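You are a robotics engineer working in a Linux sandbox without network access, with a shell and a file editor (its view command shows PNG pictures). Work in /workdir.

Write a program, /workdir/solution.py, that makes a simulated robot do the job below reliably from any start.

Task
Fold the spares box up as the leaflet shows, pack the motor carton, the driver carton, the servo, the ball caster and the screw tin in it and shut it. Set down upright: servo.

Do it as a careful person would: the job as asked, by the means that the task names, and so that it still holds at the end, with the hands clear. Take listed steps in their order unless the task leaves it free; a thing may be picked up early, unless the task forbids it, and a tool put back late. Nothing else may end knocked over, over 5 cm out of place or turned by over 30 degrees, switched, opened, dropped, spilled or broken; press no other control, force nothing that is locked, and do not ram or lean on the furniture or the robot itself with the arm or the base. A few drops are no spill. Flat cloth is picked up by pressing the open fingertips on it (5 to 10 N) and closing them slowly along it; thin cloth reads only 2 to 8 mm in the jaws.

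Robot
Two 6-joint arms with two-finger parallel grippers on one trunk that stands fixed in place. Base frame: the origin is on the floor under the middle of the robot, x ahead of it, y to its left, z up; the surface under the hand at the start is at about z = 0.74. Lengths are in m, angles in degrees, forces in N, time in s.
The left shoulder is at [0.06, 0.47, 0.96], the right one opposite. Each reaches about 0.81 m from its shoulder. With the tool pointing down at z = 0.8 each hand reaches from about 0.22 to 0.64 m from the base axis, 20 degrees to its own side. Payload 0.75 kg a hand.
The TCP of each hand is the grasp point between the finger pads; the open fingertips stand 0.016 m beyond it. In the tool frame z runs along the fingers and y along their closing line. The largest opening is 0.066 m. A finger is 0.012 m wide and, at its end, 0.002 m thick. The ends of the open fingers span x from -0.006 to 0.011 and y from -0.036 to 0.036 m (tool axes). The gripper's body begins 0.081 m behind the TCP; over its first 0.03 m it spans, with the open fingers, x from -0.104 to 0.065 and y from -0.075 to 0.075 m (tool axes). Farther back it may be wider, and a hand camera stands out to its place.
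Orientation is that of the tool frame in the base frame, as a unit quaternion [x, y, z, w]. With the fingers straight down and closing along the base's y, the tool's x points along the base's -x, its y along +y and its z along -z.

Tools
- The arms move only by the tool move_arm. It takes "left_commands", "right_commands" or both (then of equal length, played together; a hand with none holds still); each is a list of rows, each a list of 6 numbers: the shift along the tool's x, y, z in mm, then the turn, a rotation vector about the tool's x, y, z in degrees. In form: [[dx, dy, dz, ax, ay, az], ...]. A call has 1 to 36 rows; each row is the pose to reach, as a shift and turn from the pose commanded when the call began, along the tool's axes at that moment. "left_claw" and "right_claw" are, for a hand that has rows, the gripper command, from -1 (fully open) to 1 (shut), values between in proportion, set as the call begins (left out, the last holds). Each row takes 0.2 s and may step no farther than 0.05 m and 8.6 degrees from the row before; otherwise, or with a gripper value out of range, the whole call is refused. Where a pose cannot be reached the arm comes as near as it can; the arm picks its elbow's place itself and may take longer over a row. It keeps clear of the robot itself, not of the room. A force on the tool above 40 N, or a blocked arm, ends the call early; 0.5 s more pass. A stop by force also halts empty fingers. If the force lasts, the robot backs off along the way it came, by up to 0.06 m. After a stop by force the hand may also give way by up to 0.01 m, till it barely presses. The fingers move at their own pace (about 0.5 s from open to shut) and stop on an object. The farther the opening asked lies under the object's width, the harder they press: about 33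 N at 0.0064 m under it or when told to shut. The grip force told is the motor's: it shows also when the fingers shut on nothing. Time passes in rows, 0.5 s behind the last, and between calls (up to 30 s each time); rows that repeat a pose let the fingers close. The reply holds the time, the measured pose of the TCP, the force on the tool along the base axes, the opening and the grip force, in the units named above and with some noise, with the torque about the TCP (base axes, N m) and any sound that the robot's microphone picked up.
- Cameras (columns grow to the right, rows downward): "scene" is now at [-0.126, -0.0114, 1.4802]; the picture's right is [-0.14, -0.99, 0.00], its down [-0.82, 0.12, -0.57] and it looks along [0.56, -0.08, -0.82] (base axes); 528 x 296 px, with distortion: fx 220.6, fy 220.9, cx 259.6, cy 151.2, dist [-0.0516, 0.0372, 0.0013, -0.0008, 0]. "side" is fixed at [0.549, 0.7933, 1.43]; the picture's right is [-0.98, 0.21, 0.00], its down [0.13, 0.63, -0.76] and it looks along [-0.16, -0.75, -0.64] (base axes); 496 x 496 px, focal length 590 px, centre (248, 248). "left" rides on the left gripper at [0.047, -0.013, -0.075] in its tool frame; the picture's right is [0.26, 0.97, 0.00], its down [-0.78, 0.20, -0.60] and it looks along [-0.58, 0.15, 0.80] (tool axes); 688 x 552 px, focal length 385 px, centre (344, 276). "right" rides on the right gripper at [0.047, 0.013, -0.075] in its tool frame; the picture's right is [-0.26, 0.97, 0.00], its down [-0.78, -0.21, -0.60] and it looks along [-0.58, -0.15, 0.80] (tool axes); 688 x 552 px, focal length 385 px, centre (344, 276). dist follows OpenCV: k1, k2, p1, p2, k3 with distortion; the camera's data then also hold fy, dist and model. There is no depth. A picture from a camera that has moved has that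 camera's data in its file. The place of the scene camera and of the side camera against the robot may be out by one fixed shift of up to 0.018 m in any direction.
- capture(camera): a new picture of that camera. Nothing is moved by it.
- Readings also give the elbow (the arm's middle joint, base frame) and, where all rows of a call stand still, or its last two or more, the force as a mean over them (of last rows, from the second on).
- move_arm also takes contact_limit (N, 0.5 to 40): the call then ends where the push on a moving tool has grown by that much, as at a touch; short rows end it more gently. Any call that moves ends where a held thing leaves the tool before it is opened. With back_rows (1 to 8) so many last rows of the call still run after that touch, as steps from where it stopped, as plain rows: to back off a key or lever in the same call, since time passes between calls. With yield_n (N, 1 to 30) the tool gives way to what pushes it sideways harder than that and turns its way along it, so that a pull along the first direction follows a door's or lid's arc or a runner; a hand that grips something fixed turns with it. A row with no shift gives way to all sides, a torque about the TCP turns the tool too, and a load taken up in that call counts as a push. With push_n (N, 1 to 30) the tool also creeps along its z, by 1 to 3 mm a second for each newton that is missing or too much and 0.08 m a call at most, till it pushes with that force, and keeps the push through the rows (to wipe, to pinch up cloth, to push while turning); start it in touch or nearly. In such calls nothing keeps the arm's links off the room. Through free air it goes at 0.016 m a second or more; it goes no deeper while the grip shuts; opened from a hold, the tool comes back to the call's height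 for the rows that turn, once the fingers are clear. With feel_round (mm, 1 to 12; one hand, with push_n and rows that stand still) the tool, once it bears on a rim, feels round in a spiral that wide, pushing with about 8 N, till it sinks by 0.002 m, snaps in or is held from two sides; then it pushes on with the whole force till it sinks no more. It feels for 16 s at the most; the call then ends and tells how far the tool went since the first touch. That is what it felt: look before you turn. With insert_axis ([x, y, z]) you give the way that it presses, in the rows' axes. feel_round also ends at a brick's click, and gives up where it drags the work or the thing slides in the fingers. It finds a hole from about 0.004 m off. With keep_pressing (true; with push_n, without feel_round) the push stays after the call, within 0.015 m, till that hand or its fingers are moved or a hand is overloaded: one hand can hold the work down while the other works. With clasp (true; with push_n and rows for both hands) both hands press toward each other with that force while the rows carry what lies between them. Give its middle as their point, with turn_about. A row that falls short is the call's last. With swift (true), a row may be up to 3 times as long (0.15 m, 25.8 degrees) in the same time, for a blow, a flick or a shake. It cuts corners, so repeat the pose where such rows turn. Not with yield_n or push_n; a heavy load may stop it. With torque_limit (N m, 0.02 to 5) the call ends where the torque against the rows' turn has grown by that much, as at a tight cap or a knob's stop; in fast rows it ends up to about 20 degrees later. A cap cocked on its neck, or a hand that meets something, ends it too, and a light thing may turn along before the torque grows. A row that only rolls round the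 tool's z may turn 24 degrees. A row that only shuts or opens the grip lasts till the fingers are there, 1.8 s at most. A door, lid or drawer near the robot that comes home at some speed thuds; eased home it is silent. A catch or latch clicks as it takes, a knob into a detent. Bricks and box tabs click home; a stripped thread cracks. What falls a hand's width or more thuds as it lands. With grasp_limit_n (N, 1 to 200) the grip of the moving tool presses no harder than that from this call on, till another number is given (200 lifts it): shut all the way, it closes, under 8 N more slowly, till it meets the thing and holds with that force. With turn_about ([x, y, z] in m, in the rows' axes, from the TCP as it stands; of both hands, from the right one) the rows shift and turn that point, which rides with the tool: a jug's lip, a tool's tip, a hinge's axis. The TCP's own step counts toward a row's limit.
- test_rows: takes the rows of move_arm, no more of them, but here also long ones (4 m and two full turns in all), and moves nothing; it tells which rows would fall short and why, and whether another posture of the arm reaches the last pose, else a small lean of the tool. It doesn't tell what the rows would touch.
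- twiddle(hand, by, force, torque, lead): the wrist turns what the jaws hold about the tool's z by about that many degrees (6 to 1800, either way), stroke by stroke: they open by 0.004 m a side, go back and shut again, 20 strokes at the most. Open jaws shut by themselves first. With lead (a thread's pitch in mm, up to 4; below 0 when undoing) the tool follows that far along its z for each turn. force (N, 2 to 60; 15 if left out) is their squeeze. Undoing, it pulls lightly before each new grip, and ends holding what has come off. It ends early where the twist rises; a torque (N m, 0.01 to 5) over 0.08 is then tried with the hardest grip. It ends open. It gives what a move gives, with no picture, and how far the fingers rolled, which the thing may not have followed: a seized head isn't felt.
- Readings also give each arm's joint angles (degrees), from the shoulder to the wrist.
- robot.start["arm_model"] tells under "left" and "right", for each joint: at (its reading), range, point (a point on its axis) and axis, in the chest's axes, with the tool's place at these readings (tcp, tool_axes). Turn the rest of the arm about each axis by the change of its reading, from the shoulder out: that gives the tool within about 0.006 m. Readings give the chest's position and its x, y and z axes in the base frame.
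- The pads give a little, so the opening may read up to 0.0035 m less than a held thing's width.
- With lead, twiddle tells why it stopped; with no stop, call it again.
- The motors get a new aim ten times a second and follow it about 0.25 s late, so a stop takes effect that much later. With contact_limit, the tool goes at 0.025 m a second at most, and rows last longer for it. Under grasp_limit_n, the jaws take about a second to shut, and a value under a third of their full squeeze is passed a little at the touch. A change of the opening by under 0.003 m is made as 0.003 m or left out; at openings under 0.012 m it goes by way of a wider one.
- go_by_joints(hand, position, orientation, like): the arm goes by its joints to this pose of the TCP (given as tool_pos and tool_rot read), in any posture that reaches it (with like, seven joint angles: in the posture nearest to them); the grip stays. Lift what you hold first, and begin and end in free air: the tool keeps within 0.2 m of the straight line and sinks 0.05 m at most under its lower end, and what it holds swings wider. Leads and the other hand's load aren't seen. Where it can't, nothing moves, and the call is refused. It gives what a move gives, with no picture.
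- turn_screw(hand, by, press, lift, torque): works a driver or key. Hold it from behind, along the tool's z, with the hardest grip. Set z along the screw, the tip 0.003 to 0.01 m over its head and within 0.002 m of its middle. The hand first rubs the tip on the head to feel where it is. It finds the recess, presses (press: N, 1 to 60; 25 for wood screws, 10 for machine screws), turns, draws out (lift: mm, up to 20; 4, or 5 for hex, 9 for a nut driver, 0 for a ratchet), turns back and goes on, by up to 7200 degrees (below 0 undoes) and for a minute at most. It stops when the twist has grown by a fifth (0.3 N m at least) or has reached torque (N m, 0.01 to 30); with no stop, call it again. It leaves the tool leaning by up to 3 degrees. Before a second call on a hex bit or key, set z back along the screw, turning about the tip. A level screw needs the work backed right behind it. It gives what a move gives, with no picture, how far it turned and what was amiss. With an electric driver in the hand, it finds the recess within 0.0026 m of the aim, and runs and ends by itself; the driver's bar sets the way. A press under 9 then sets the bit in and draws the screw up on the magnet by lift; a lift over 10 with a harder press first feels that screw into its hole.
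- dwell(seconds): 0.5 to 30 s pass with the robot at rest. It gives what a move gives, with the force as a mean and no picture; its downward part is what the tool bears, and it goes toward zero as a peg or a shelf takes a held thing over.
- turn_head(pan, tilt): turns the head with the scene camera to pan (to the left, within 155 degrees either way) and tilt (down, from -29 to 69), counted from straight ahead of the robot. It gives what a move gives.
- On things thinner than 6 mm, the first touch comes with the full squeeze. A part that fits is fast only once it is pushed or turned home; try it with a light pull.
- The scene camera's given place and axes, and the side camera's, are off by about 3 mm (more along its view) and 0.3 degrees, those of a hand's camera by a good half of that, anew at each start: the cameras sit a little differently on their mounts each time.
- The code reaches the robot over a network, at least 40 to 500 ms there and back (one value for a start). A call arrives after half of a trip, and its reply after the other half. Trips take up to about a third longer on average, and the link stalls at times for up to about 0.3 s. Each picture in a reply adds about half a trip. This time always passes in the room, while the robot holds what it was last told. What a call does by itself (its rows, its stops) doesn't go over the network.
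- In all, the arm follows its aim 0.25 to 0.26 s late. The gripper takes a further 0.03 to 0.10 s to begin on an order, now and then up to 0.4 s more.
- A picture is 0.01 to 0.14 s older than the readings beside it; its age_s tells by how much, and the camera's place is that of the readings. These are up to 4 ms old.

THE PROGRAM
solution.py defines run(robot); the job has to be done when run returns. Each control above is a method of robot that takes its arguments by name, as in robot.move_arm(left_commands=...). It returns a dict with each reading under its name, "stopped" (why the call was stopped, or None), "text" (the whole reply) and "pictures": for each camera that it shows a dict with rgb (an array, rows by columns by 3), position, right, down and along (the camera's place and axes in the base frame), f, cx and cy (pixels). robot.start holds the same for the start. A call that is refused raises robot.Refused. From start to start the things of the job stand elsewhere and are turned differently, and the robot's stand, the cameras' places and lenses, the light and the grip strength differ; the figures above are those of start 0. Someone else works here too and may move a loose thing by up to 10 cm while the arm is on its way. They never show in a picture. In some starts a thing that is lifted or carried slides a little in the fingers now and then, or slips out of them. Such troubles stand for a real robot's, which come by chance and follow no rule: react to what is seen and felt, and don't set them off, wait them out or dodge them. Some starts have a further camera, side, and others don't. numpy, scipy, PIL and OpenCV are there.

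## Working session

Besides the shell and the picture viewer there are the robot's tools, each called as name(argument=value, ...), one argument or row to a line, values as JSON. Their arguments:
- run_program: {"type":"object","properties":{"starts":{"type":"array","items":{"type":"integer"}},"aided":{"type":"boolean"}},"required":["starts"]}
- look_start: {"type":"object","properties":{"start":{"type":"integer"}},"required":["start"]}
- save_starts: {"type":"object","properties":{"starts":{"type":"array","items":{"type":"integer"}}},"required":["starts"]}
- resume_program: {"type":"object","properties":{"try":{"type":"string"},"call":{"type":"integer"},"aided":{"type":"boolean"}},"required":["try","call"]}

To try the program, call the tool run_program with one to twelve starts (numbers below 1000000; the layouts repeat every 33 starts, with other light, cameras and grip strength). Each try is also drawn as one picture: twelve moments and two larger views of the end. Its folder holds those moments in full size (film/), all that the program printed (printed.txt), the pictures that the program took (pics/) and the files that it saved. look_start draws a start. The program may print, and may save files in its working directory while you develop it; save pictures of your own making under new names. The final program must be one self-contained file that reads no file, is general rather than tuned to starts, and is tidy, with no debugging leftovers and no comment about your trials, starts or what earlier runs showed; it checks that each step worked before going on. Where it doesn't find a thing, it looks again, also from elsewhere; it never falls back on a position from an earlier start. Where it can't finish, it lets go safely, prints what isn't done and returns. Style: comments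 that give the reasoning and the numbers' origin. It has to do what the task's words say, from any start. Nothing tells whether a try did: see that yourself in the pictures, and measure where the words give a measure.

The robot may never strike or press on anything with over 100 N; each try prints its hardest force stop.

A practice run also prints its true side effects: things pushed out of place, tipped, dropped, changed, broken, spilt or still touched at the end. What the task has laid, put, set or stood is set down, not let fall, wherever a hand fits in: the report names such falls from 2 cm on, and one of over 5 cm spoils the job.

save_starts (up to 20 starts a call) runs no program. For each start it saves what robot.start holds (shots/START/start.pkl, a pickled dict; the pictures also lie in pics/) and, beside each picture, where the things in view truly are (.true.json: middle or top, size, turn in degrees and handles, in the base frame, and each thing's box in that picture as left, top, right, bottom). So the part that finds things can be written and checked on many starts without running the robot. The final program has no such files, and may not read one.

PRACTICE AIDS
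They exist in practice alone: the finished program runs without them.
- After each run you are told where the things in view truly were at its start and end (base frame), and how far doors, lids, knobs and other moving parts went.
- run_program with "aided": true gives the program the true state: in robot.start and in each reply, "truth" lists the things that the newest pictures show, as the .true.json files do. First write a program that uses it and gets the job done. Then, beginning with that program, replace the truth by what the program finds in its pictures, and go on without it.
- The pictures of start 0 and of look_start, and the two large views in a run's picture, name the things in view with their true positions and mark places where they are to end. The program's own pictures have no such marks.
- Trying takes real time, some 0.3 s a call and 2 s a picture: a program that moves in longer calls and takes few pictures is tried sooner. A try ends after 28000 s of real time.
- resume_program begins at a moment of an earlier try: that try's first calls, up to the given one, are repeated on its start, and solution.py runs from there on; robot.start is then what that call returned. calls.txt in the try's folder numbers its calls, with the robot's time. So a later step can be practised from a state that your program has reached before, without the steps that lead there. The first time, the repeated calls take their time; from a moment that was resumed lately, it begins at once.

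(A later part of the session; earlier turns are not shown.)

```bash
cd /workdir; cat src/f_fold.py
```

```text
# ---------------------------------------------------------------- folding

def lean(du=0.0, dv=0.0):
    """Direction of the fingers when the hand leans over towards +u and +v (degrees)."""
    return -unit([np.tan(du * DEG), np.tan(dv * DEG), 1])


def about(T, point, axis, angle):
    R = turn(unit(axis), angle * DEG)
    return pose(R, point - R @ point) @ T


def rest(bent):
    """Angle to which a crease springs back after it was bent that far (measured on this card)."""
    return 0.55 * bent - 4


def fingertip(side, width):
    """End of one finger's pad in the tool frame."""
    return TIP + (0, side * width / 2, 0)


class Folder(Watcher):
    """The steps that turn the blank into a box. self.box is its pose, self.angles its creases."""

    def at(self, p, along, closing, tip=TIP):
        """Tool pose that puts `tip` on the point p (mm); all directions in the box frame."""
        R = self.box[:3, :3] @ tool_axes(along, closing)
        return pose(R, apply(self.box, np.divide(p, 1000)) - R @ tip)

    def where(self, hand, tip=TIP):
        return apply(inv(self.box) @ self.arms[hand].now, tip) * 1000

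    def spot(self, panel, point, angle=None):
        """A point of the flat blank where it is now, or with that panel folded to `angle`."""
        angles = self.angles if angle is None else {**self.angles, panel: angle}
        return apply(fold(angles)[panel], point)

    def come(self, hand, T, width, way=UP, check=True):
        """Cross over above everything, see that the box is still there, and come straight to T."""
        self.rise(hand)
        self.travel(hand, self.above(T, way, 0.04))
        if check:
            self.check_box()
        self.follow({hand: [T]}, claws={hand: width}, free=True, grasp_limit_n=200)
        if check:
            self.check_box()

    def pin(self, hand, point, along, closing, force=10, width=0):
        """Hold the card down on the table with the shut fingers."""
        self.come(hand, self.at([*point, 14], along, closing), width)
        self.follow({hand: [self.at([*point, 6], along, closing)]}, push={hand: -UP * force})

    def drag(self, places):
        """Press the open fingertips on the flat blank's middle and lead it through these poses."""
        hand, arm = "left", self.arms["left"]
        out = apply(self.box, [0, 0.035, 0]) - arm.shoulder
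        out = self.box[:3, :3].T @ unit(out * (1, 1, 0))
        for back in (0, 15, 30, 45):
            T = self.at([0, 35 if self.angles['side', FAR] < 45 else 15, CARD], np.tan(back * DEG) * out - Z, np.cross(Z, out))
            poses = [B @ inv(self.box) @ T for B in places]
            if all(self.reaches(hand, shifted(P, UP * 0.04)) for P in [T, *poses]):
                break
        self.come(hand, shifted(T, UP * 0.01), OPEN)
        self.follow({hand: [T]}, step=0.004, push={hand: -UP * 7})
        self.follow({hand: poses}, step=0.015, push={hand: -UP * 7}, hold=2, onward=True)
        short = (poses[-1] - arm.now)[:3, 3] * (1, 1, 0)        # the table's friction holds it back
        self.follow({hand: [shifted(poses[-1], np.clip(short, -0.015, 0.015))]}, onward=True, push={hand: -UP * 7})
        self.box = places[-1]

    def pinch(self, crease, out, length, closing, roll=44):
        """Bend a short panel up from flat: one finger holds its parent down, the other
        presses on its edge, and the hand rolls about the first."""
        hand = "left"
        arm, side = self.arms[hand], np.sign(closing @ out)
        width = min(OPEN, (length + 13) / 1000)
        slant = 2.8 / (length + 10)     # the outer finger reaches down beside the card
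        inside = np.r_[crease, CARD] - 8 * out
        T = self.at(inside, -Z - slant * out, closing, fingertip(-side, width))
        self.come(hand, shifted(T, UP * 0.011), width)
        self.settle(hand, shifted(T, UP * 0.007))
        self.follow({hand: [T]}, step=0.004, push={hand: -UP * 4})
        self.note("down %s %s" % (self.where(hand, fingertip(-side, width)).round(1), self.where(hand, fingertip(side, width)).round(1)))
        self.grip(hand, 0, rows=6, grasp_limit_n=5)
        self.note("shut %s %s" % (self.where(hand, fingertip(-side, arm.width)).round(1), self.where(hand, fingertip(side, arm.width)).round(1)))
        self.follow({hand: [T]}, step=0.004, push={hand: -UP * 14})
        self.grip(hand, 0, grasp_limit_n=8)
        pivot, axis = apply(arm.now, fingertip(-side, arm.width)), self.box[:3, :3] @ np.cross(out, Z)
        turns = [about(arm.now, pivot, axis, a) for a in np.r_[np.arange(1, 8), np.linspace(8, roll, 8)]]
        self.follow({hand: turns}, step=0.004, push={hand: -UP * 14})
        self.note("pinched", hand)
        self.follow({hand: [shifted(arm.now, UP * 0.004)]}, hold=0)
        self.follow({hand: [shifted(arm.now, UP * 0.008)]}, claws={hand: OPEN}, grasp_limit_n=200)
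        self.rise(hand)

    def roll(self, hand, crease, axis, angles, step=0.004, **extra):
        """Turn the hand, from its last aim, about a crease that lies on the table."""
        T, point = self.arms[hand].goal, apply(self.box, np.r_[crease, CARD / 2] / 1000)
        return self.follow({hand: [about(T, point, self.box[:3, :3] @ axis, a) for a in angles]},
                           step=step, onward=True, **extra)

    def tip_side(self, s):
        """Take the raised rear ear by its edges and tip the side wall up with it."""
        hand = "left"
        arm, start = self.arms[hand], self.angles["side", s]
        middle = self.spot(("ear", s, REAR), [115.5 * s, 98.5, CARD / 2])
        T = self.at([*middle[:2], 4.5], -Z, U)
        self.come(hand, shifted(T, UP * 0.011), 0.058)
        self.settle(hand, T)
        # A wall that is already partly up may stand up between the closing jaws. They stop
        # short of clamping it, which would swing the whole blank round by the ear's angle.
        self.grip(hand, 0.013, rows=4)
        self.note("ear grip", hand)
        start, roll = (start, 54) if arm.width > 0.025 else (70, 40)
        self.roll(hand, (91.5 * s, 0), -s * V, np.linspace(0, roll, 10)[1:], push={hand: -UP * 3})
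        self.take(self.robot.dwell(seconds=20 if start > 10 else 1))
        self.note("tipped", hand)
        # It is led back to where it rests; all the way if the wall has got between the jaws.
        back = min(0.45 * (start + roll) + 3, roll) if arm.width > 0.02 else roll
        self.roll(hand, (91.5 * s, 0), s * V, np.linspace(0, back, 5)[1:], step=0.008)
        self.grip(hand, 0.056)
        self.follow({hand: [shifted(arm.now, -arm.now[:3, 2] * 0.06)]})
        return rest(start + roll)

    def crease_side(self, s, place, roll=47):
        """Close the jaws on the side wall, which stands it up, and lay it over far beyond that."""
        hand = "left"
        edge = self.spot(("side", s), [137.5 * s, 0, 0])[0]
        middle = s * max(91.5, abs(edge) + 7 - 33)
        T = self.at([middle, 0, CARD], -Z, U)
        self.come(hand, shifted(T, UP * 0.011), OPEN)
        self.follow({hand: [T]}, step=0.004, push={hand: -UP * 3})
        self.grip(hand, 0, rows=5)
        self.note("clamped", hand)
        self.carry(hand, place)
        self.roll(hand, (middle, 0), -s * V, np.linspace(0, roll, 10)[1:], push={hand: -UP * 5})
        self.note("over", hand)
        self.take(self.robot.dwell(seconds=30))
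        self.note("held", hand)
        self.roll(hand, (middle, 0), s * V, np.linspace(0, roll + 3, 8)[1:], step=0.008)
        self.grip(hand, 0.04)
        self.rise(hand)

    def haul(self, place):
        """Take a standing side wall between the pads, which squares the box to them, and slide it."""
        goal = on_table(*place)
        for hand, s, du in product(HANDS, (FAR, NEAR), (0, 30, 55)):
            wall = fold({("side", s): max(self.angles["side", s], 78)})["side", s]
            side = self.arms[hand].side
            T = self.at(apply(wall, [112 * s, 20 * side, CARD / 2]),
                        -s * wall[:3, 0] - np.tan(du * DEG) * side * V, side * -s * wall[:3, 2])
            if self.angles["side", s] > 65 and all(self.reaches(hand, B @ inv(self.box) @ shifted(T, UP * z))
                                                   for B in (self.box, goal) for z in (0, 0.06)):
                self.come(hand, T, 0.05)
                self.grip(hand, 0, rows=4)
                self.carry(hand, place)
                self.grip(hand, 0.024)
                return True
        return False

    def hold_ear(self, s, e, side, angle):
        """Tool pose with that ear between the pads; the wrist has the ear's whole turn before it."""
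        frame = fold({("side", s): side, ("ear", s, e): angle})["ear", s, e]
        return self.at(apply(frame, [117.5 * s, 111.5 * e, CARD / 2]), -s * frame[:3, 0], -e * frame[:3, 2])

    def crease_ear(self, s, e, to=142):
        """Clamp the ear of a standing side wall and turn it in with the wrist, well past its place."""
        hand, side, start = "left", max(self.angles["side", s], 78), self.angles["ear", s, e]
        self.come(hand, self.hold_ear(s, e, side, start), 0.05, check=False)
        self.grip(hand, 0, rows=4)
        self.note("ear clamp", hand)
        if self.arms[hand].width < 0.001:
            self.rise(hand)
            return False
        self.follow({hand: [self.hold_ear(s, e, np.interp(a, [start, start + 40], [side, 87]), a)
                            for a in np.linspace(start, to, 22)]}, step=0.008)
        held = self.arms[hand].width > 0.001
        self.take(self.robot.dwell(seconds=20))
        self.note("ear over", hand)
        self.follow({hand: [self.hold_ear(s, e, np.interp(a, [80, to], [side, 87]), a)
                            for a in np.linspace(to, 80, 9)]}, step=0.01)
        self.grip(hand, 0.024)
        self.rise(hand)
        return held

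    def set_crease(self, e, ear, roll):
        """Hold the box by an ear and tip it over its front or rear edge: the table bends that crease."""
        hand, side = "left", ("side", ear[1])
        self.come(hand, self.hold_ear(*ear[1:], self.angles[side], self.angles[ear]), 0.04)
        self.grip(hand, 0)
        self.follow({hand: [self.hold_ear(*ear[1:], 88, 90)]}, step=0.005)
        self.roll(hand, (0, 76.5 * e), -e * U, np.linspace(0, roll, 12)[1:], step=0.015)
        self.take(self.robot.dwell(seconds=20))
        self.note("tipped", hand)
        self.roll(hand, (0, 76.5 * e), e * U, np.linspace(0, roll, 12)[1:], step=0.02)
        self.grip(hand, 0.024)
        self.rise(hand)

    def hold_side(self, place):
        """Take the near side wall and keep it upright, and the box down at its place."""
        wall = fold({("side", NEAR): 88.5})["side", NEAR]

        def hold(out=0):
            return self.at(apply(wall, [-106, 28, CARD / 2 - out]), wall[:3, 0] - 0.5 * V, wall[:3, 2])

        self.come("left", hold(4), 0.036)
        self.grip("left", 0)
        self.box = on_table(*place)
        self.follow({"left": [hold()]}, step=0.01)
        self.settle("left", hold())
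        self.follow({"left": [hold()]}, push={"left": -UP * 7})

    def roll_front(self):
        """The upper finger turns the inner wall over while the lower one backs the front wall."""
        hand = "right"
        start = [self.angles[n] for n in ("front", "rim", "inner")]

        def upper(angles, tilt, width, reach=35, back=0):
            edge = apply(fold(dict(zip(("front", "rim", "inner"), angles)))["inner"], [-20, -171.7, 0])
            slope = max(110 - tilt, sum(angles))
            reach = np.interp(sum(angles), [50, 90], [28, reach])
            tip = edge + (43.2 - reach) * np.array([0, np.cos(slope * DEG), -np.sin(slope * DEG)]) - back * V
            return self.at(tip, lean(0, -tilt), V, fingertip(1, width))

        def ahead(*stages):
            """A wall that has sprung back from an earlier try is past the first stages."""
            return [upper(*stage) for stage in stages if sum(stage[0]) > sum(start) + 4]

        if sum(start) < 66:
            self.come(hand, upper(start, 38, 0, back=14), 0, check=False)
            self.follow({hand: [upper(start, 38, 0), *ahead(((35, 7, 6), 38, 0)), upper((50, 11, 9), 38, 0)]}, step=0.008)
            self.note("third", hand)
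            self.follow({hand: [upper((50, 11, 9), 38, 0.044)]}, onward=True, hold=2, relax=False)
            self.follow({hand: ahead(((58, 15, 12), 38, 0.044), ((65, 20, 15), 38, 0.044))},
                        step=0.008, onward=True, claws={hand: 0.044})
        else:
            self.come(hand, upper(start, 38, 0.044, back=14), 0.044, check=False)
            self.follow({hand: [upper(start, 38, 0.044)]}, step=0.008)
        self.note("half", hand)
        push = self.press(hand, ahead(*[(a, t, 0.044) for a, t in (
            ((71, 24, 19), 40), ((77, 28, 23), 42), ((81, 33, 27), 44), ((84, 37, 30), 44), ((86, 42, 36), 34),
            ((87, 48, 42), 25), ((88, 52, 46), 21), ((88, 56, 50), 19))]), self.box[:3, :3] @ (0, 2, -1))
        push = self.press(hand, [upper(a, t, 0.034, r) for a, t, r in (
            ((88, 60, 54), 16, 28), ((88, 66, 60), 16, 30), ((88, 72, 66), 16, 32))], push, claws={hand: 0.034})
        self.press(hand, [upper((88, 72, 66), t, 0.034, 32) for t in (8, 0)], push)

    def squeeze_front(self):
        """Reach down past the inner wall's edge, where the lever is longest, and shut the jaws."""
        hand, arm = "right", self.arms["right"]
        for pull in (0, 6, 12):
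            self.press(hand, [self.at([-20, -63, z], -Z, V) for z in (18, 12, 7, 5)], (0, 0, -3), claws={hand: 0.033})
            self.note("narrow", hand)
            self.follow({hand: [self.at([-20, -73, 5], -Z, V)] * 3}, claws={hand: 0}, onward=True, hold=3, firm=False,
                        push={hand: self.box[:3, :3] @ (0, -pull, -3)})
            self.note("squeezed", hand)
            if arm.width < 0.0115:      # three layers of card
                return

    def lock_tabs(self):
        """The squeezed wall has its tabs over the slots. Held lightly, its inner half is dragged
        down by the pad, which gives nothing to the outer half, and the tabs click in."""
        hand = "right"
        for grip, push in ((3, 9), (6, 13), (4, 13), (6, 17)):
            if self.locked:
                break
            self.grip(hand, 0.013)
            self.follow({hand: [self.at([-20, -73, 28], -Z, V)]}, step=0.01)
            self.grip(hand, 0, grasp_limit_n=200)
            self.grip(hand, 0, grasp_limit_n=grip)
            self.follow({hand: [self.at([-20, -73, 20], -Z, V)]}, push={hand: -UP * push}, step=0.003,
                        hold=2, onward=True)
            self.note("slid", hand)
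        self.follow({hand: [self.arms[hand].now]}, claws={hand: 0.026}, grasp_limit_n=200, hold=3)
        self.rise(hand)

    @property
    def locked(self):
        """Each of the front wall's two tabs clicks as it goes into its slot."""
        return self.clicks >= 2

    def take_front(self, hand, u=0, width=0.03):
        """Clamp the finished front wall from above."""
        T = self.at([u, -73, 22], -Z, V)
        self.come(hand, T, width)
        self.grip(hand, 0)
        return T

    def carry(self, hand, place):
        """Slide the box, which that hand holds, to a place (x, y, turn) and keep it down there."""
        goal = pose(turn(UP, place[2] * DEG), (*place[:2], TABLE))
        T = goal @ inv(self.box) @ self.arms[hand].goal
        self.follow({hand: [T]}, step=0.02)
        self.settle(hand, T)
        self.box = goal

    def set_back(self, place, roll=88):
        """Tip the tray over its rear edge, so that the table bends the back wall up."""
        hand = "left"
        self.take_front(hand)
        self.carry(hand, place)
        self.roll(hand, (0, 76.5), -U, np.linspace(0, roll, 16)[1:], step=0.02)
        self.take(self.robot.dwell(seconds=20))
        self.note("tipped", hand)
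        self.roll(hand, (0, 76.5), U, np.linspace(0, roll, 16)[1:], step=0.025)
        self.grip(hand, 0.04)
        self.rise(hand)

    def hold_wing(self, s, angle, skew=25, back=0.0):
        frame = fold({**self.angles, ("wing", s): angle})["wing", s]
        along = -frame[:3, :3] @ (np.cos(skew * DEG) * V + np.sin(skew * DEG) * s * U)
        return self.at(apply(frame, [114 * s, 230, CARD / 2]) - back * along, along, s * frame[:3, 2])

    def crease_wing(self, s, to=150):
        """Clamp the wing from the lid's free end and turn it in with the wrist."""
        hand, start = "left", max(self.angles["wing", s], 15 * s)
        T = self.hold_wing(s, start)
        self.come(hand, T, 0.056, way=-T[:3, 2], check=False)
        self.grip(hand, 0)
        self.note("wing clamp", hand)
        self.follow({hand: [self.hold_wing(s, a) for a in np.linspace(start, to, 24)]}, step=0.008)
        self.note("wing over", hand)
        held = self.arms[hand].width > 0.001
        self.take(self.robot.dwell(seconds=20))
        self.follow({hand: [self.hold_wing(s, a) for a in np.linspace(to, 88, 10)]}, step=0.01)
        self.grip(hand, 0.024)
        self.follow({hand: [self.hold_wing(s, 88, back=70)]})
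        return held

    def hold_flap(self, back, angle, off=0.0):
        frame = fold({"back": back, "flap": angle})["flap"]
        return self.at(apply(frame, [0, 285 + off, CARD / 2]), -frame[:3, 1], -frame[:3, 2])

    def crease_flap(self, to=106):
        """Clamp the flap from its free edge and turn it over the lid."""
        hand, back = "left", self.angles["back"] + 0.75 * self.angles["lid"]
        T = self.hold_flap(back, 10)
        self.come(hand, T, 0.056, way=-T[:3, 2], check=False)
        self.grip(hand, 0)
        self.note("flap clamp", hand)
        if self.arms[hand].width < 0.001:
            raise Upset("the flap is not between the fingers")
        self.follow({hand: [self.hold_flap(back, a) for a in np.linspace(10, to, 24)]}, step=0.02)
        self.note("flap over", hand)
        # Folded over the lid, the flap hardly shows against it; the jaws tell that it has come along.
        self.angles["flap"] = 62 if self.arms[hand].width > 0.001 else 20
        self.take(self.robot.dwell(seconds=20))
        self.follow({hand: [self.hold_flap(back, a) for a in np.linspace(to, 62, 8)]}, step=0.02)
        self.grip(hand, 0.024)
        self.follow({hand: [self.hold_flap(back, 62, 60)]})

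    def behind_lid(self, back, lid, off=0.0):
        """The shut fingers against the lid; close to its hinge if that is already creased."""
        frame = fold({"back": back, "lid": lid})["lid"]
        pitch = np.interp(back + lid, [35, 100], [5, 35]) * DEG
        reach = np.interp(lid, [15, 40], [np.interp(back + lid, [50, 100], [232, 205]), 138])
        return self.at(apply(frame, [0, reach, -off]), [0, -np.cos(pitch), -np.sin(pitch)], -Z)

    def span(self, point, lid, way, width):
        """One fingertip on a point, and the other on the lid, that `way` along it from there."""
        frame = fold({"back": 90, "lid": lid})["lid"]
        _, v, z = apply(inv(frame), point)
        closing = way * unit(point - apply(frame, [0, v + way * np.sqrt((1000 * width) ** 2 - z ** 2), 0]))
        return self.at(point, np.cross(closing, U), closing, fingertip(way, width))

    def over_hinge(self, lid, off=0.0):
        return self.span(np.array([0, 78.5 + off, 36]), lid, 1, 0.06)

    def over_flap(self, lid, flap):
        return self.span(apply(fold({"back": 90, "lid": lid, "flap": flap})["flap"], [0, 286, 0]), lid, -1, 0.047)

    def before_front(self, off=0.0, height=24):
        return self.at([0, -78.5 - off, height], lean(0, -45), -U)

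    def lift_lid(self):
        """With the right hand holding the front wall, the left one pushes the back wall upright."""
        back, lid = self.angles["back"], self.angles["lid"]
        T = self.behind_lid(back, lid, 12)
        self.rise("left")
        self.travel("left", shifted(T, UP * 0.05 - T[:3, 2] * 0.1))
        self.follow({"left": [shifted(T, -T[:3, 2] * 0.07), T]}, claws={"left": 0}, free=True)
        self.follow({"left": [self.behind_lid(b, np.interp(b, [back, back + 25], [lid, max(lid, 12)]))
                              for b in np.linspace(back, 90, 10)]}, step=0.015)
        self.note("up", "left")

    def lower_lid(self):
        """The left hand, astride the hinge, bends the lid over while the right one stops the box."""
        self.grip("right", 0.024)
        self.follow({"right": [shifted(self.arms["right"].now, UP * 0.05)]}, hold=0)
        self.follow({"right": [self.before_front(45, 75), self.before_front(25)]}, claws={"right": 0.06})
        self.follow({"right": [self.before_front(4)]}, step=0.006)
        self.settle("right", self.before_front(3))
        self.note("stop", "right")
        T, start = self.arms["left"].goal, np.clip(self.angles["lid"], 20, 50)
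        self.follow({"left": [shifted(T, T[:3, 1] * 0.03)]}, claws={"left": 0.06}, step=0.01)
        self.follow({"left": [self.over_hinge(a, np.interp(a, [15, 50], [12, 0])) for a in np.linspace(start, 54, 8)]},
                    step=0.006, onward=True)
        self.press("left", [self.over_hinge(a) for a in (58, 60)], self.box[:3, :3] @ (0, -1, -2), most=10)
        self.note("lid 60", "left")

    def tuck_flap(self):
        """The right hand, astride the lid's front edge, bends the flap in and leads it down."""
        hand, T = "right", self.over_flap(66, 62)
        self.follow({hand: [self.before_front(45, 60), self.at([0, -125, 140], -Z, V), shifted(T, UP * 0.055)]},
                    claws={hand: 0.047})
        self.follow({hand: [T]}, step=0.008)
        self.note("taken", hand)
        self.cap("side")
        self.follow({"left": [self.at([0, 78.5, 36], lean(0, 60), V, fingertip(1, 0.06))]}, step=0.01)
        self.note("backing", "left")
        push = (0, 0, -2)
        # The flap's edge passes the rim at 75 degrees. If it lands on it, it is bent in further.
        for flap in (114, 124):
            push = self.press(hand, [self.over_flap(68, flap - a) for a in (34, 18, 6, 0)], push)
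            self.cap("side")
            poses = [self.over_flap(a, flap) for a in (71, 74, 77, 79, 79)]
            self.press(hand, poses, push)
            self.cap("side")
            self.note("entered", hand)
            if apply(self.arms[hand].now, TIP)[2] - apply(poses[-1], TIP)[2] < 0.004:
                break
        # The front finger has to come above the rim before the jaws open, or it would drag the box.
        self.follow({hand: [self.at([0, -22, 68], lean(0, 3), V, fingertip(1, 0.047))]}, step=0.008, onward=True)

    def on_lid(self, height):
        return self.at([0, -22, height], lean(0, -5), V, fingertip(1, OPEN))

    def press_home(self):
        """Press the lid down with one finger. True if that gets down to the height of the walls."""
        hand = "right"
        self.press(hand, [self.on_lid(z) for z in (68, 57, 50, 47, 47)], (0, 0, -3), most=14, claws={hand: OPEN})
        self.note("home", hand)
        height = self.where(hand, fingertip(1, OPEN))[2]
        self.follow({hand: [self.on_lid(90)]}, step=0.012)
        return height < 54
```

```bash
cd /workdir; cat src/g_items.py
```

```text
# ---------------------------------------------------------------- the things to pack

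def block(length, width, low, high):
    return np.array(list(product((-length / 2, length / 2), (-width / 2, width / 2), (low, high)))) / 1000


def drum(length, width, low, high):
    return np.array([(length / 2 * np.cos(a), width / 2 * np.sin(a), z)
                     for a in np.arange(0, 360, 20) * DEG for z in (low, high)]) / 1000


# Colour, whether the part that is gripped is round, its width (m), the convex parts (long side
# along x), a white patch on top (x, height, diameter) and the place in the box (mm). The places
# leave room for the fingers between the columns and for the lid's flap in front; the rear ones
# come first, since the hand leans forward.
Thing = namedtuple("Thing", "colour round width parts patch slot")
THINGS = {
    "screw tin": Thing("red", True, 0.042, [drum(42, 42, 0, 20)], (0, 20, 23), (-46, 40)),
    "ball caster": Thing("metal", True, 0.025, [drum(46, 27, 0, 2), drum(25, 25, 0, 18)], None, (6, 42)),
    "motor carton": Thing("green", False, 0.030, [block(70, 30, 0, 30)], None, (52, 10)),
    "driver carton": Thing("blue", False, 0.042, [block(55, 42, 0, 18)], None, (-46, -18)),
    "servo": Thing("black", False, 0.020, [block(40, 20, 0, 27), block(54, 20, 18, 21)], (10.5, 31, 20), (6, -18)),
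}
GRIP = 20               # N: enough against sliding, and gentle with the cartons


def marks(c, colour, pale):
    """+1 where the picture has that colour, -1 where it has the ground's, 0 where it cannot tell.

    The ground is the brown table, or `pale`: the grey bench or the box's floor.
    """
    # Tints against a neutral grey; the table has -0.25 and -0.47.
    green, blue, light = np.log(c[..., 1] / c[..., 0]) - 0.25, np.log(c[..., 2] / c[..., 0]) - 0.47, c[..., 1]
    kinds = {"green": np.minimum((green - 0.15) / 0.15, (green - blue - 0.03) / 0.06),
             "blue": np.minimum((blue - 0.25) / 0.15, (blue - green - 0.08) / 0.08),
             "red": (-green - 0.45) / 0.12}
    coloured = np.max(list(kinds.values()), 0) > 0
    grey = ~coloured & (blue > -0.27) & (light > 0.5)
    # Metal, and the servo's shiny top, are told from pale ground by their brightness against it.
    known = np.float32(grey & pale) + 1e-4
    around = np.where(grey & pale, light, cv2.blur(light * known, (41, 41)) / cv2.blur(known, (41, 41)))
    level = np.log(light / (cv2.medianBlur(np.uint8(np.clip(around * 60, 1, 255)), 61) / 60))
    kinds["metal"] = np.where(grey & ~(pale & (level > -0.19) & (level < 0.13)), 1, -1)
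    sheen = np.minimum((1.05 - light) / 0.2, np.where(pale, (-0.45 - level) / 0.15, 1))
    kinds["black"] = np.maximum((0.4 - light) / 0.1, np.minimum(sheen, (blue + 0.32) / 0.08))
    kinds["white"] = np.minimum((light - 0.8) / 0.3, (blue + 0.37) / 0.1)
    mark = np.clip(kinds[colour], -1, 1)
    mark[coloured & (mark < 0 if colour in ("green", "blue", "red") else True) | (light < 0.03)] = 0
    return np.float32(mark)


def locate(view, name, near, reach, seam, cell=0.001, allowed=None):
    """Slide the thing's outline over the picture, within reach of a pose: best score (to 1) and pose."""
    thing, middle, m = THINGS[name], np.r_[near[:2, 3], TABLE], int(0.085 / cell)
    s = np.arange(-m - int(reach / cell), m + int(reach / cell) + 1) * cell
    P = middle + np.stack(np.meshgrid(s, s, [0], indexing="ij"), -1)[:, :, 0]
    pale = (P[..., 1] < seam + 0.004) | (near[2, 3] > TABLE + 0.001)
    seen, white = (marks(view.colours(view.project(P)), c, pale) for c in (thing.colour, "white"))
    P = P[m:-m, m:-m]
    barred = 0 if allowed is None else ~lookup(allowed, P.reshape(-1, 3)).reshape(P.shape[:2])

    def shadow(T, parts):
        shape = np.zeros((2 * m + 1, 2 * m + 1), np.float32)
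        for part in parts:
            Q = (cast(apply(T, part), view.camera[:3, 3]) - middle)[:, 1::-1] / cell + m
            cv2.fillConvexPoly(shape, cv2.convexHull(np.round(Q * 8).astype(np.int32)), 1, shift=3)
        return shape

    found = []
    for a in range(0, {"red": 1, "black": 360}.get(thing.colour, 180), 3 if cell < 0.002 else 10):
        T = pose(turn(UP, a * DEG), middle)
        shape, score = shadow(T, thing.parts), -1.0 * barred
        ring = cv2.dilate(shape, np.ones((2 * int(0.0095 / cell) + 1,) * 2)) - shape
        if thing.patch:
            x, z, size = thing.patch
            patch, core = (shadow(T, [drum(d, d, z, z) + (x / 1000, 0, 0)]) for d in (size + 2500 * cell, size - 3000 * cell))
            shape *= 1 - patch
            score = score + (cv2.matchTemplate(white, core / core.sum(), cv2.TM_CCORR) - 1) / 5
        score = score + cv2.matchTemplate(seen, shape / shape.sum() - ring / ring.sum(), cv2.TM_CCORR) / 2
        at = np.unravel_index(score.argmax(), score.shape)
        found.append((score[at], pose(T[:3, :3], P[at])))
    return max(found, key=lambda f: f[0])


def footprint(name, T, margin=0.0):
    size = np.ptp(np.vstack(THINGS[name].parts), axis=0) / 2 + margin
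    if THINGS[name].round:
        return apply(T, drum(2000 * size[0], 2000 * size[0], 0, 0)[::2])
    return apply(T, np.array([(-1, -1), (0, -1), (1, -1), (1, 1), (0, 1), (-1, 1)]) @ np.diag(size)[:2])


def tall(name):
    return np.vstack(THINGS[name].parts)[:, 2].max()


def hold(name, width, back, flip, aside):
    """Tool pose with the jaws along y round the thing, the hand leaning `back` along x and `aside`."""
    R = turn(U, aside * DEG) @ tool_axes([np.sin(back * DEG), 0, -np.cos(back * DEG)], flip * V)
    low = 0.007 + 0.004 * np.sin(back * DEG) + (width / 2 + 0.01) * abs(np.sin(aside * DEG))
    middle = np.array([0, 0, max(0.6 * tall(name), low + 0.004)])       # the pads cross the thing about there
    return pose(R, middle + R[:, 2] * (middle[2] - low) / -R[2, 2] - R @ TIP)


# The thing's pose once it is in the jaws, the tool's pose against it, its width between the pads,
# the opening that goes round it, and the hand's lean.
Grasp = namedtuple("Grasp", "cost start tool width opening lean")


class Packer(Folder):
    """Finds the loose things and moves them with the right hand. self.things holds their poses."""

    def __init__(self, robot):
        super().__init__(robot)
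        self.things, self.packed = {}, set()

    def map_table(self):
        for hand in HANDS:
            self.away(hand)
        self.survey(self.view("scene"))

    def without_box(self, view):
        """Black the box out: its shaded walls and bright floor would pass for servo or caster."""
        view.rgb[cv2.dilate(view.cover(faces(self.box, self.angles)), np.ones((3, 3))) > 0] = 0.01
        return view

    def vacant(self, name):
        """The cells where that thing could stand: within reach, and not taken by anything else."""
        taken = faces(self.box, self.angles) + [footprint(n, T, 0.012) for n, T in self.things.items() if n != name]
        near = np.linalg.norm(GRID - self.arms["right"].shoulder, axis=2) < 0.92
        return near & (self.ground == 0) & (GRID[..., 0] > 0.24) & (GRID[..., 0] < 0.76) \
            & (GRID[..., 1] > self.seam - 0.2) & (grid_cover(taken) == 0)

    def view_of(self, target, distance):
        """The right hand's picture of a point, or None if it cannot get there."""
        T = self.viewpoint("right", target, distance)
        if T is not None:
            self.away("left")
            self.rise("right")
            self.travel("right", T)
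            return self.view("right")

    def inspect(self, name, near):
        """Measure a thing from close by; False if it is not there."""
        view = self.view_of(near[:3, 3] + UP * 0.01, 0.22)
        score, T = locate(self.without_box(view), name, near, 0.04, self.seam, allowed=self.vacant(name)) if view else (0, None)
        self.note("inspect %s %.2f" % (name, score))
        self.things.pop(name, None)
        # Where the thing is not, the score stays under 0.33, or 0.45 for the caster among the leads.
        if score > (0.52 if name == "ball caster" else 0.4):
            self.things[name] = T
        return name in self.things

    def find(self, name, view):
        """Find a thing in a wide view. There it is some ten pixels across, which is enough to
        confirm its place; a new place is only believed after a close look."""
        was, allowed = self.things.get(name), self.vacant(name)
        if was is not None and name not in self.packed:
            score, T = locate(view, name, was, 0.012, self.seam, 0.003, allowed)
            if score > 0.24 and apart(T, was)[0] < 0.009 or self.inspect(name, was):
                return True
        for _ in range(3):
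            score, T = locate(view, name, on_table(0.48, -0.12, 0), 0.3, self.seam, 0.003, allowed)
            self.note("find %s %.2f" % (name, score))
            if score < 0.2:
                break
            if self.inspect(name, T):
                return True
            allowed &= np.linalg.norm(GRID - T[:3, 3], axis=2) > 0.04
        return False

    def wide_views(self):
        self.away("right")
        yield self.without_box(self.view("scene"))
        for x, y in ((0.58, -0.14), (0.38, -0.12), (0.55, 0.06), (0.5, -0.3)):
            view = self.view_of(np.array([x, y, TABLE]), 0.36)
            if view:
                yield self.without_box(view)

    def find_all(self, names):
        """Look with the head, then with the right hand from high above. Returns what is missing."""
        # Any grey spot looks a little like the caster, so it is sought where no other thing is.
        names = sorted(names, key=lambda n: n == "ball caster")
        missing = [name for name, views in zip(names, tee(self.wide_views(), len(names)))
                   if not any(self.find(name, view) for view in views)]
        self.away("right")
        return missing

    def look_inside(self, name, view):
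        """The thing's pose on the box's floor, or None."""
        P = apply(inv(self.box), GRID)
        others = [footprint(n, self.slot(n), 0.004) for n in self.packed - {name}]
        floor = (abs(P[..., 0]) < 0.08) & (abs(P[..., 1]) < 0.064) & (grid_cover(others) == 0)
        near, reach, least = (self.slot(name), 0.015, 0.25) if name in self.packed else (self.slot(), 0.08, 0.35)
        score, T = locate(view, name, near, reach, self.seam, allowed=floor)
        self.note("in box %s %.2f %s %s" % (name, score, name in self.packed, ((inv(self.slot(name)) @ T)[:2, 3] * 1000).round()))
        return shifted(T, UP * CARD / 1000) if score > least else None

    def put_down(self):
        arm = self.arms["right"]
        self.follow({"right": [shifted(arm.now, UP * (TABLE + 0.008 - apply(arm.now, TIP)[2]))]}, contact_limit=15)

    def clutter(self, but):
        """Heights of all that the fingers have to keep clear of when they take that thing."""
        heights = 0.02 * (~self.plain & (GRID[..., 1] < self.seam - 0.02))
        heights[grid_cover([footprint(but, self.things[but], 0.03)]) > 0] = 0
        inside = self.things[but][2, 3] > TABLE + 0.001
        # The margin beside the leaflet is for fast moves; a thing may stand within it.
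        heights = np.maximum.reduce([heights, cv2.erode(self.ground, np.ones((1, 7))), self.box_heights(1 if inside else 4)])
        for name, T in self.things.items():
            if name != but:
                heights = np.maximum(heights, grid_cover([footprint(name, T, 0.006)]) * (tall(name) + 0.006))
        return heights

    def handy(self, T):
        return (hand_points(T)[-len(HULL):, 2].min() > TABLE + 0.015
                and all(self.reaches("right", shifted(T, UP * z)) for z in (0, 0.06)))

    def grasps(self, name, square):
        """Ways to take the thing: `square` across its middle, or else in any way that will hold."""
        thing, heights, found = THINGS[name], self.clutter(name), []
        length = np.ptp(np.vstack(thing.parts)[:, 0])
        askew = [(0, 0)] if square or thing.round else list(product(range(-45, 46, 15), (0, 0.014)))
        out = unit((self.things[name][:3, 3] - self.arms["right"].shoulder) * (1, 1, 0))
        for spin, (skew, off) in product(range(0, 360, 30 if thing.round else 180 if square else 90), askew):
            endwise = bool(spin % 180) and not thing.round
            width, side = (length, thing.width) if endwise else (thing.width, length)
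            slope = abs(np.tan(skew * DEG))
            least = (width + 0.01) / np.cos(skew * DEG) + 0.012 * slope       # the pads are 0.012 m wide
            facing = self.things[name] @ pose(turn(UP, spin * DEG))
            jaws = facing @ pose(turn(UP, skew * DEG), -off * U)
            # A pad that meets a corner would flip the thing away.
            if least > OPEN + 0.003 or off + slope * width / 2 > side / 2 - 0.008 or jaws[:3, 0] @ out < -0.3:
                continue
            # The closing jaws turn the thing square to them; a round one is taken to face the hand.
            start = jaws @ pose(turn(UP, -90 * DEG * endwise), off * U)
            for back, flip, aside in product(range(0, 57, 8), (1, -1), (0,) if square else (0, -8, 8, -15, 15)):
                G = hold(name, width, back, flip, aside)
                upper = max(apply(G, fingertip(k, width))[2] for k in (-1, 1))
                # Where room is short, the jaws are opened no more than need be.
                for opening in np.minimum([least + 0.008, least], OPEN):
                    short = max(0, -self.room(jaws @ G, heights, opening))
                    if not short:
                        break
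                if upper < tall(name) - 0.005 and short < 0.012 and self.handy(jaws @ G):
                    cost = (0.3 * back + 1.5 * abs(skew) + 3 * abs(aside) + 20 * endwise + 1000 * off
                            + 4000 * short + 8 * (opening == least))
                    found.append(Grasp(cost, start, inv(start) @ jaws @ G, width, opening, back))
        return found

    def route(self, name, start, goal, G):
        """Poses of the thing on a low way to the goal, so that it would not fall far; or None."""
        arm, heights = self.arms["right"], self.heights()
        short = wrap(rotvec(inv(start) @ goal)[2])
        for via, spin in product((None, (0.46, -0.17), (0.52, -0.26)), (short, short - 2 * np.pi * np.sign(short))):
            stops = np.array([start[:2, 3], via or start[:2, 3], goal[:2, 3]])
            run = np.r_[0, np.cumsum(np.linalg.norm(np.diff(stops, axis=0), axis=1) + 1e-6)]
            way = [pose(turn(UP, s * spin) @ start[:3, :3], [*(np.interp(s * run[-1], run, c) for c in stops.T), TABLE])
                   for s in np.linspace(0, 1, 2 + int(max(run[-1] / 0.025, abs(spin) / (7 * DEG))))]
            lift = np.array([lookup(heights, footprint(name, T)).max() for T in way])
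            if lift[2:-1].max(initial=0) > 0.07:
                continue
            lift = np.minimum(np.maximum.reduce([lift, np.r_[lift[1:], 0], np.r_[0, lift[:-1]]]), 0.048) + 0.01
            way = [shifted(T, UP * z) for T, z in zip(way, lift)]
            joints = np.array([arm.posture(T @ G) for T in way])
            if (abs(np.diff(joints, axis=0)).max() < 30 * DEG and min(self.room(T @ G, heights, 0.04) for T in way) > 0
                    and all(self.reaches("right", T @ G) for T in way)):
                return [start, *way, goal]

    def plan(self, name, grasps, goals, heights=None):
        """The best grasp and way to one of the goals (cost, pose)."""
        options = sorted(product(grasps, goals),
                         key=lambda o: o[0].cost + o[1][0] + 3 * abs(rotvec(inv(o[0].start) @ o[1][1])[2]))
        fitting = ((grasp, goal) for grasp, (_, goal) in options[:1500]
                   if (heights is None or self.room(goal @ grasp.tool, heights, grasp.width + 0.012) > 0)
                   and self.handy(goal @ grasp.tool))
        for grasp, goal in islice(fitting, 40):
            way = self.route(name, grasp.start, goal, grasp.tool)
            if way:
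                return grasp, way

    def shift(self, name, grasp, way):
        """Take the thing and carry it along the way."""
        hand, arm, G = "right", self.arms["right"], grasp.tool
        T = grasp.start @ G
        self.rise(hand)
        self.travel(hand, self.above(T, least=0.06))
        self.follow({hand: [shifted(T, UP * 0.035)]}, claws={hand: grasp.opening}, free=True, grasp_limit_n=200)
        score, seen = locate(self.view(hand, grasp.opening), name, self.things[name], 0.02, self.seam)
        self.note("before %s %.2f %.1f" % (name, score, 1000 * apart(seen, self.things[name])[0]))
        if score < 0.2 or score > 0.65 and apart(seen, self.things[name])[0] > 0.008:
            raise Upset(f"the {name} has been moved")
        self.follow({hand: [T]}, step=0.01)
        if not self.settle(hand, T, 0.002, 2) and apply(arm.now, TIP)[2] > apply(T, TIP)[2] + 0.008:
            raise Upset(f"the fingers do not get down beside the {name}")
        self.grip(hand, 0, rows=6, grasp_limit_n=GRIP)
        self.note("got", hand)
        if not grasp.width - 0.005 < arm.width < grasp.opening - 0.004:
            raise Upset(f"the {name} is not between the fingers")
        self.load, held = name, min(arm.width, grasp.width)
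        self.follow({hand: [W @ G for W in way[1:-1]]}, step=0.025, hold=0, relax=False)
        self.note("over", hand)
        if arm.width < held - 0.012:
            raise Upset(f"the {name} has slipped")
        self.follow({hand: [shifted(way[-1] @ G, UP * 0.012)]}, step=0.015, hold=0, relax=False, onward=True)
        self.follow({hand: [way[-1] @ G]}, step=0.004, onward=True)
        self.settle(hand, way[-1] @ G, 0.003, 1)
        self.note("put", hand)
        self.load, self.things[name] = None, way[-1]
        self.grip(hand, max(arm.width, grasp.width) + 0.009, grasp_limit_n=200)
        self.rise(hand)

    def at_work(self, P, margin=0.0):
        """Which points lie where the blank and the hands that fold it will sweep the table."""
        return (P[..., 0] < max(0.535, self.edge + 0.28) + margin) & (P[..., 1] > -0.112 - margin)

    def in_the_way(self, name):
        return self.at_work(footprint(name, self.things[name])).any()

    def free_spots(self, name):
        """Bare places aside from the work, as (cost, pose)."""
        x, y, _ = np.moveaxis(GRID, 2, 0)
        own = (grid_cover([footprint(name, self.things[name], 0.025)]) > 0) & (y > self.seam)
        others = grid_cover([footprint(n, T) for n, T in self.things.items() if n != name])
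        free = (self.plain | own) & (self.heights(0) == 0) & (others == 0)
        clear = cv2.distanceTransform(np.uint8(free), cv2.DIST_L2, 5) * CELL
        clear[self.at_work(GRID, 0.016)] = 0
        dx, dy, _ = np.moveaxis(GRID - self.arms["right"].shoulder, 2, 0)
        out, bearing = np.hypot(dx, dy), np.arctan2(dy, dx) / DEG
        # Best is a short way, to where the arm is not stretched, on the brown table.
        base = (40 * np.linalg.norm(GRID - self.things[name][:3, 3], axis=2) + 150 * np.clip(out - 0.58, 0, 1)
                + (y < self.seam + 0.02) * (32 if name == "ball caster" else 8))
        base[(y > -0.03) | (out > 0.7) | (out < 0.33)] = np.inf
        spots = []
        for yaw in range(-22, 90, 22):
            space = cv2.erode(clear, grid_cover([footprint(name, on_table(*GRID[12, 12, :2], yaw))])[:25, :25])
            # A hand that leans far back can hardly turn the thing from facing the shoulder.
            cost = base + 1500 * np.clip(0.024 - space, 0, 1) + abs(yaw - bearing) * (0.1 + 0.6 * (out > 0.58))
            cost[space < 0.006] = np.inf
            for _ in range(15):
                at = np.unravel_index(cost.argmin(), cost.shape)
                if np.isfinite(cost[at]):
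                    spots.append((cost[at], on_table(x[at], y[at], yaw)))
                cost[np.hypot(x - x[at], y - y[at]) < 0.03] = np.inf
        return spots

    def park(self, name):
        """Put the thing on a free spot. If no square grasp is in reach, a slanting one will do."""
        spots = self.free_spots(name)
        for square in (True, False):
            plan = self.plan(name, self.grasps(name, square), spots, self.clutter(name))
            if plan:
                self.shift(name, *plan)
                return True
        return False

    def slot(self, name=None):
        """That thing's place in the box, or else the middle of the box's floor."""
        return self.box @ pose(turn(UP, 90 * DEG), np.r_[THINGS[name].slot if name else (0, 0), CARD] / 1000)

    def stow(self, name):
        """Put the thing in its place in the box, or at least more handily; False if it cannot be moved."""
        # The hand leans over the front wall, which leaves less room at the front places.
        most = min(25 + 0.35 * (THINGS[name].slot[1] + 18), 40)
        plan = self.plan(name, [g for g in self.grasps(name, True) if g.lean <= most], [(0, self.slot(name))])
        if not plan:
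            return self.park(name)
        self.shift(name, *plan)
        self.packed.add(name)
        return True
```

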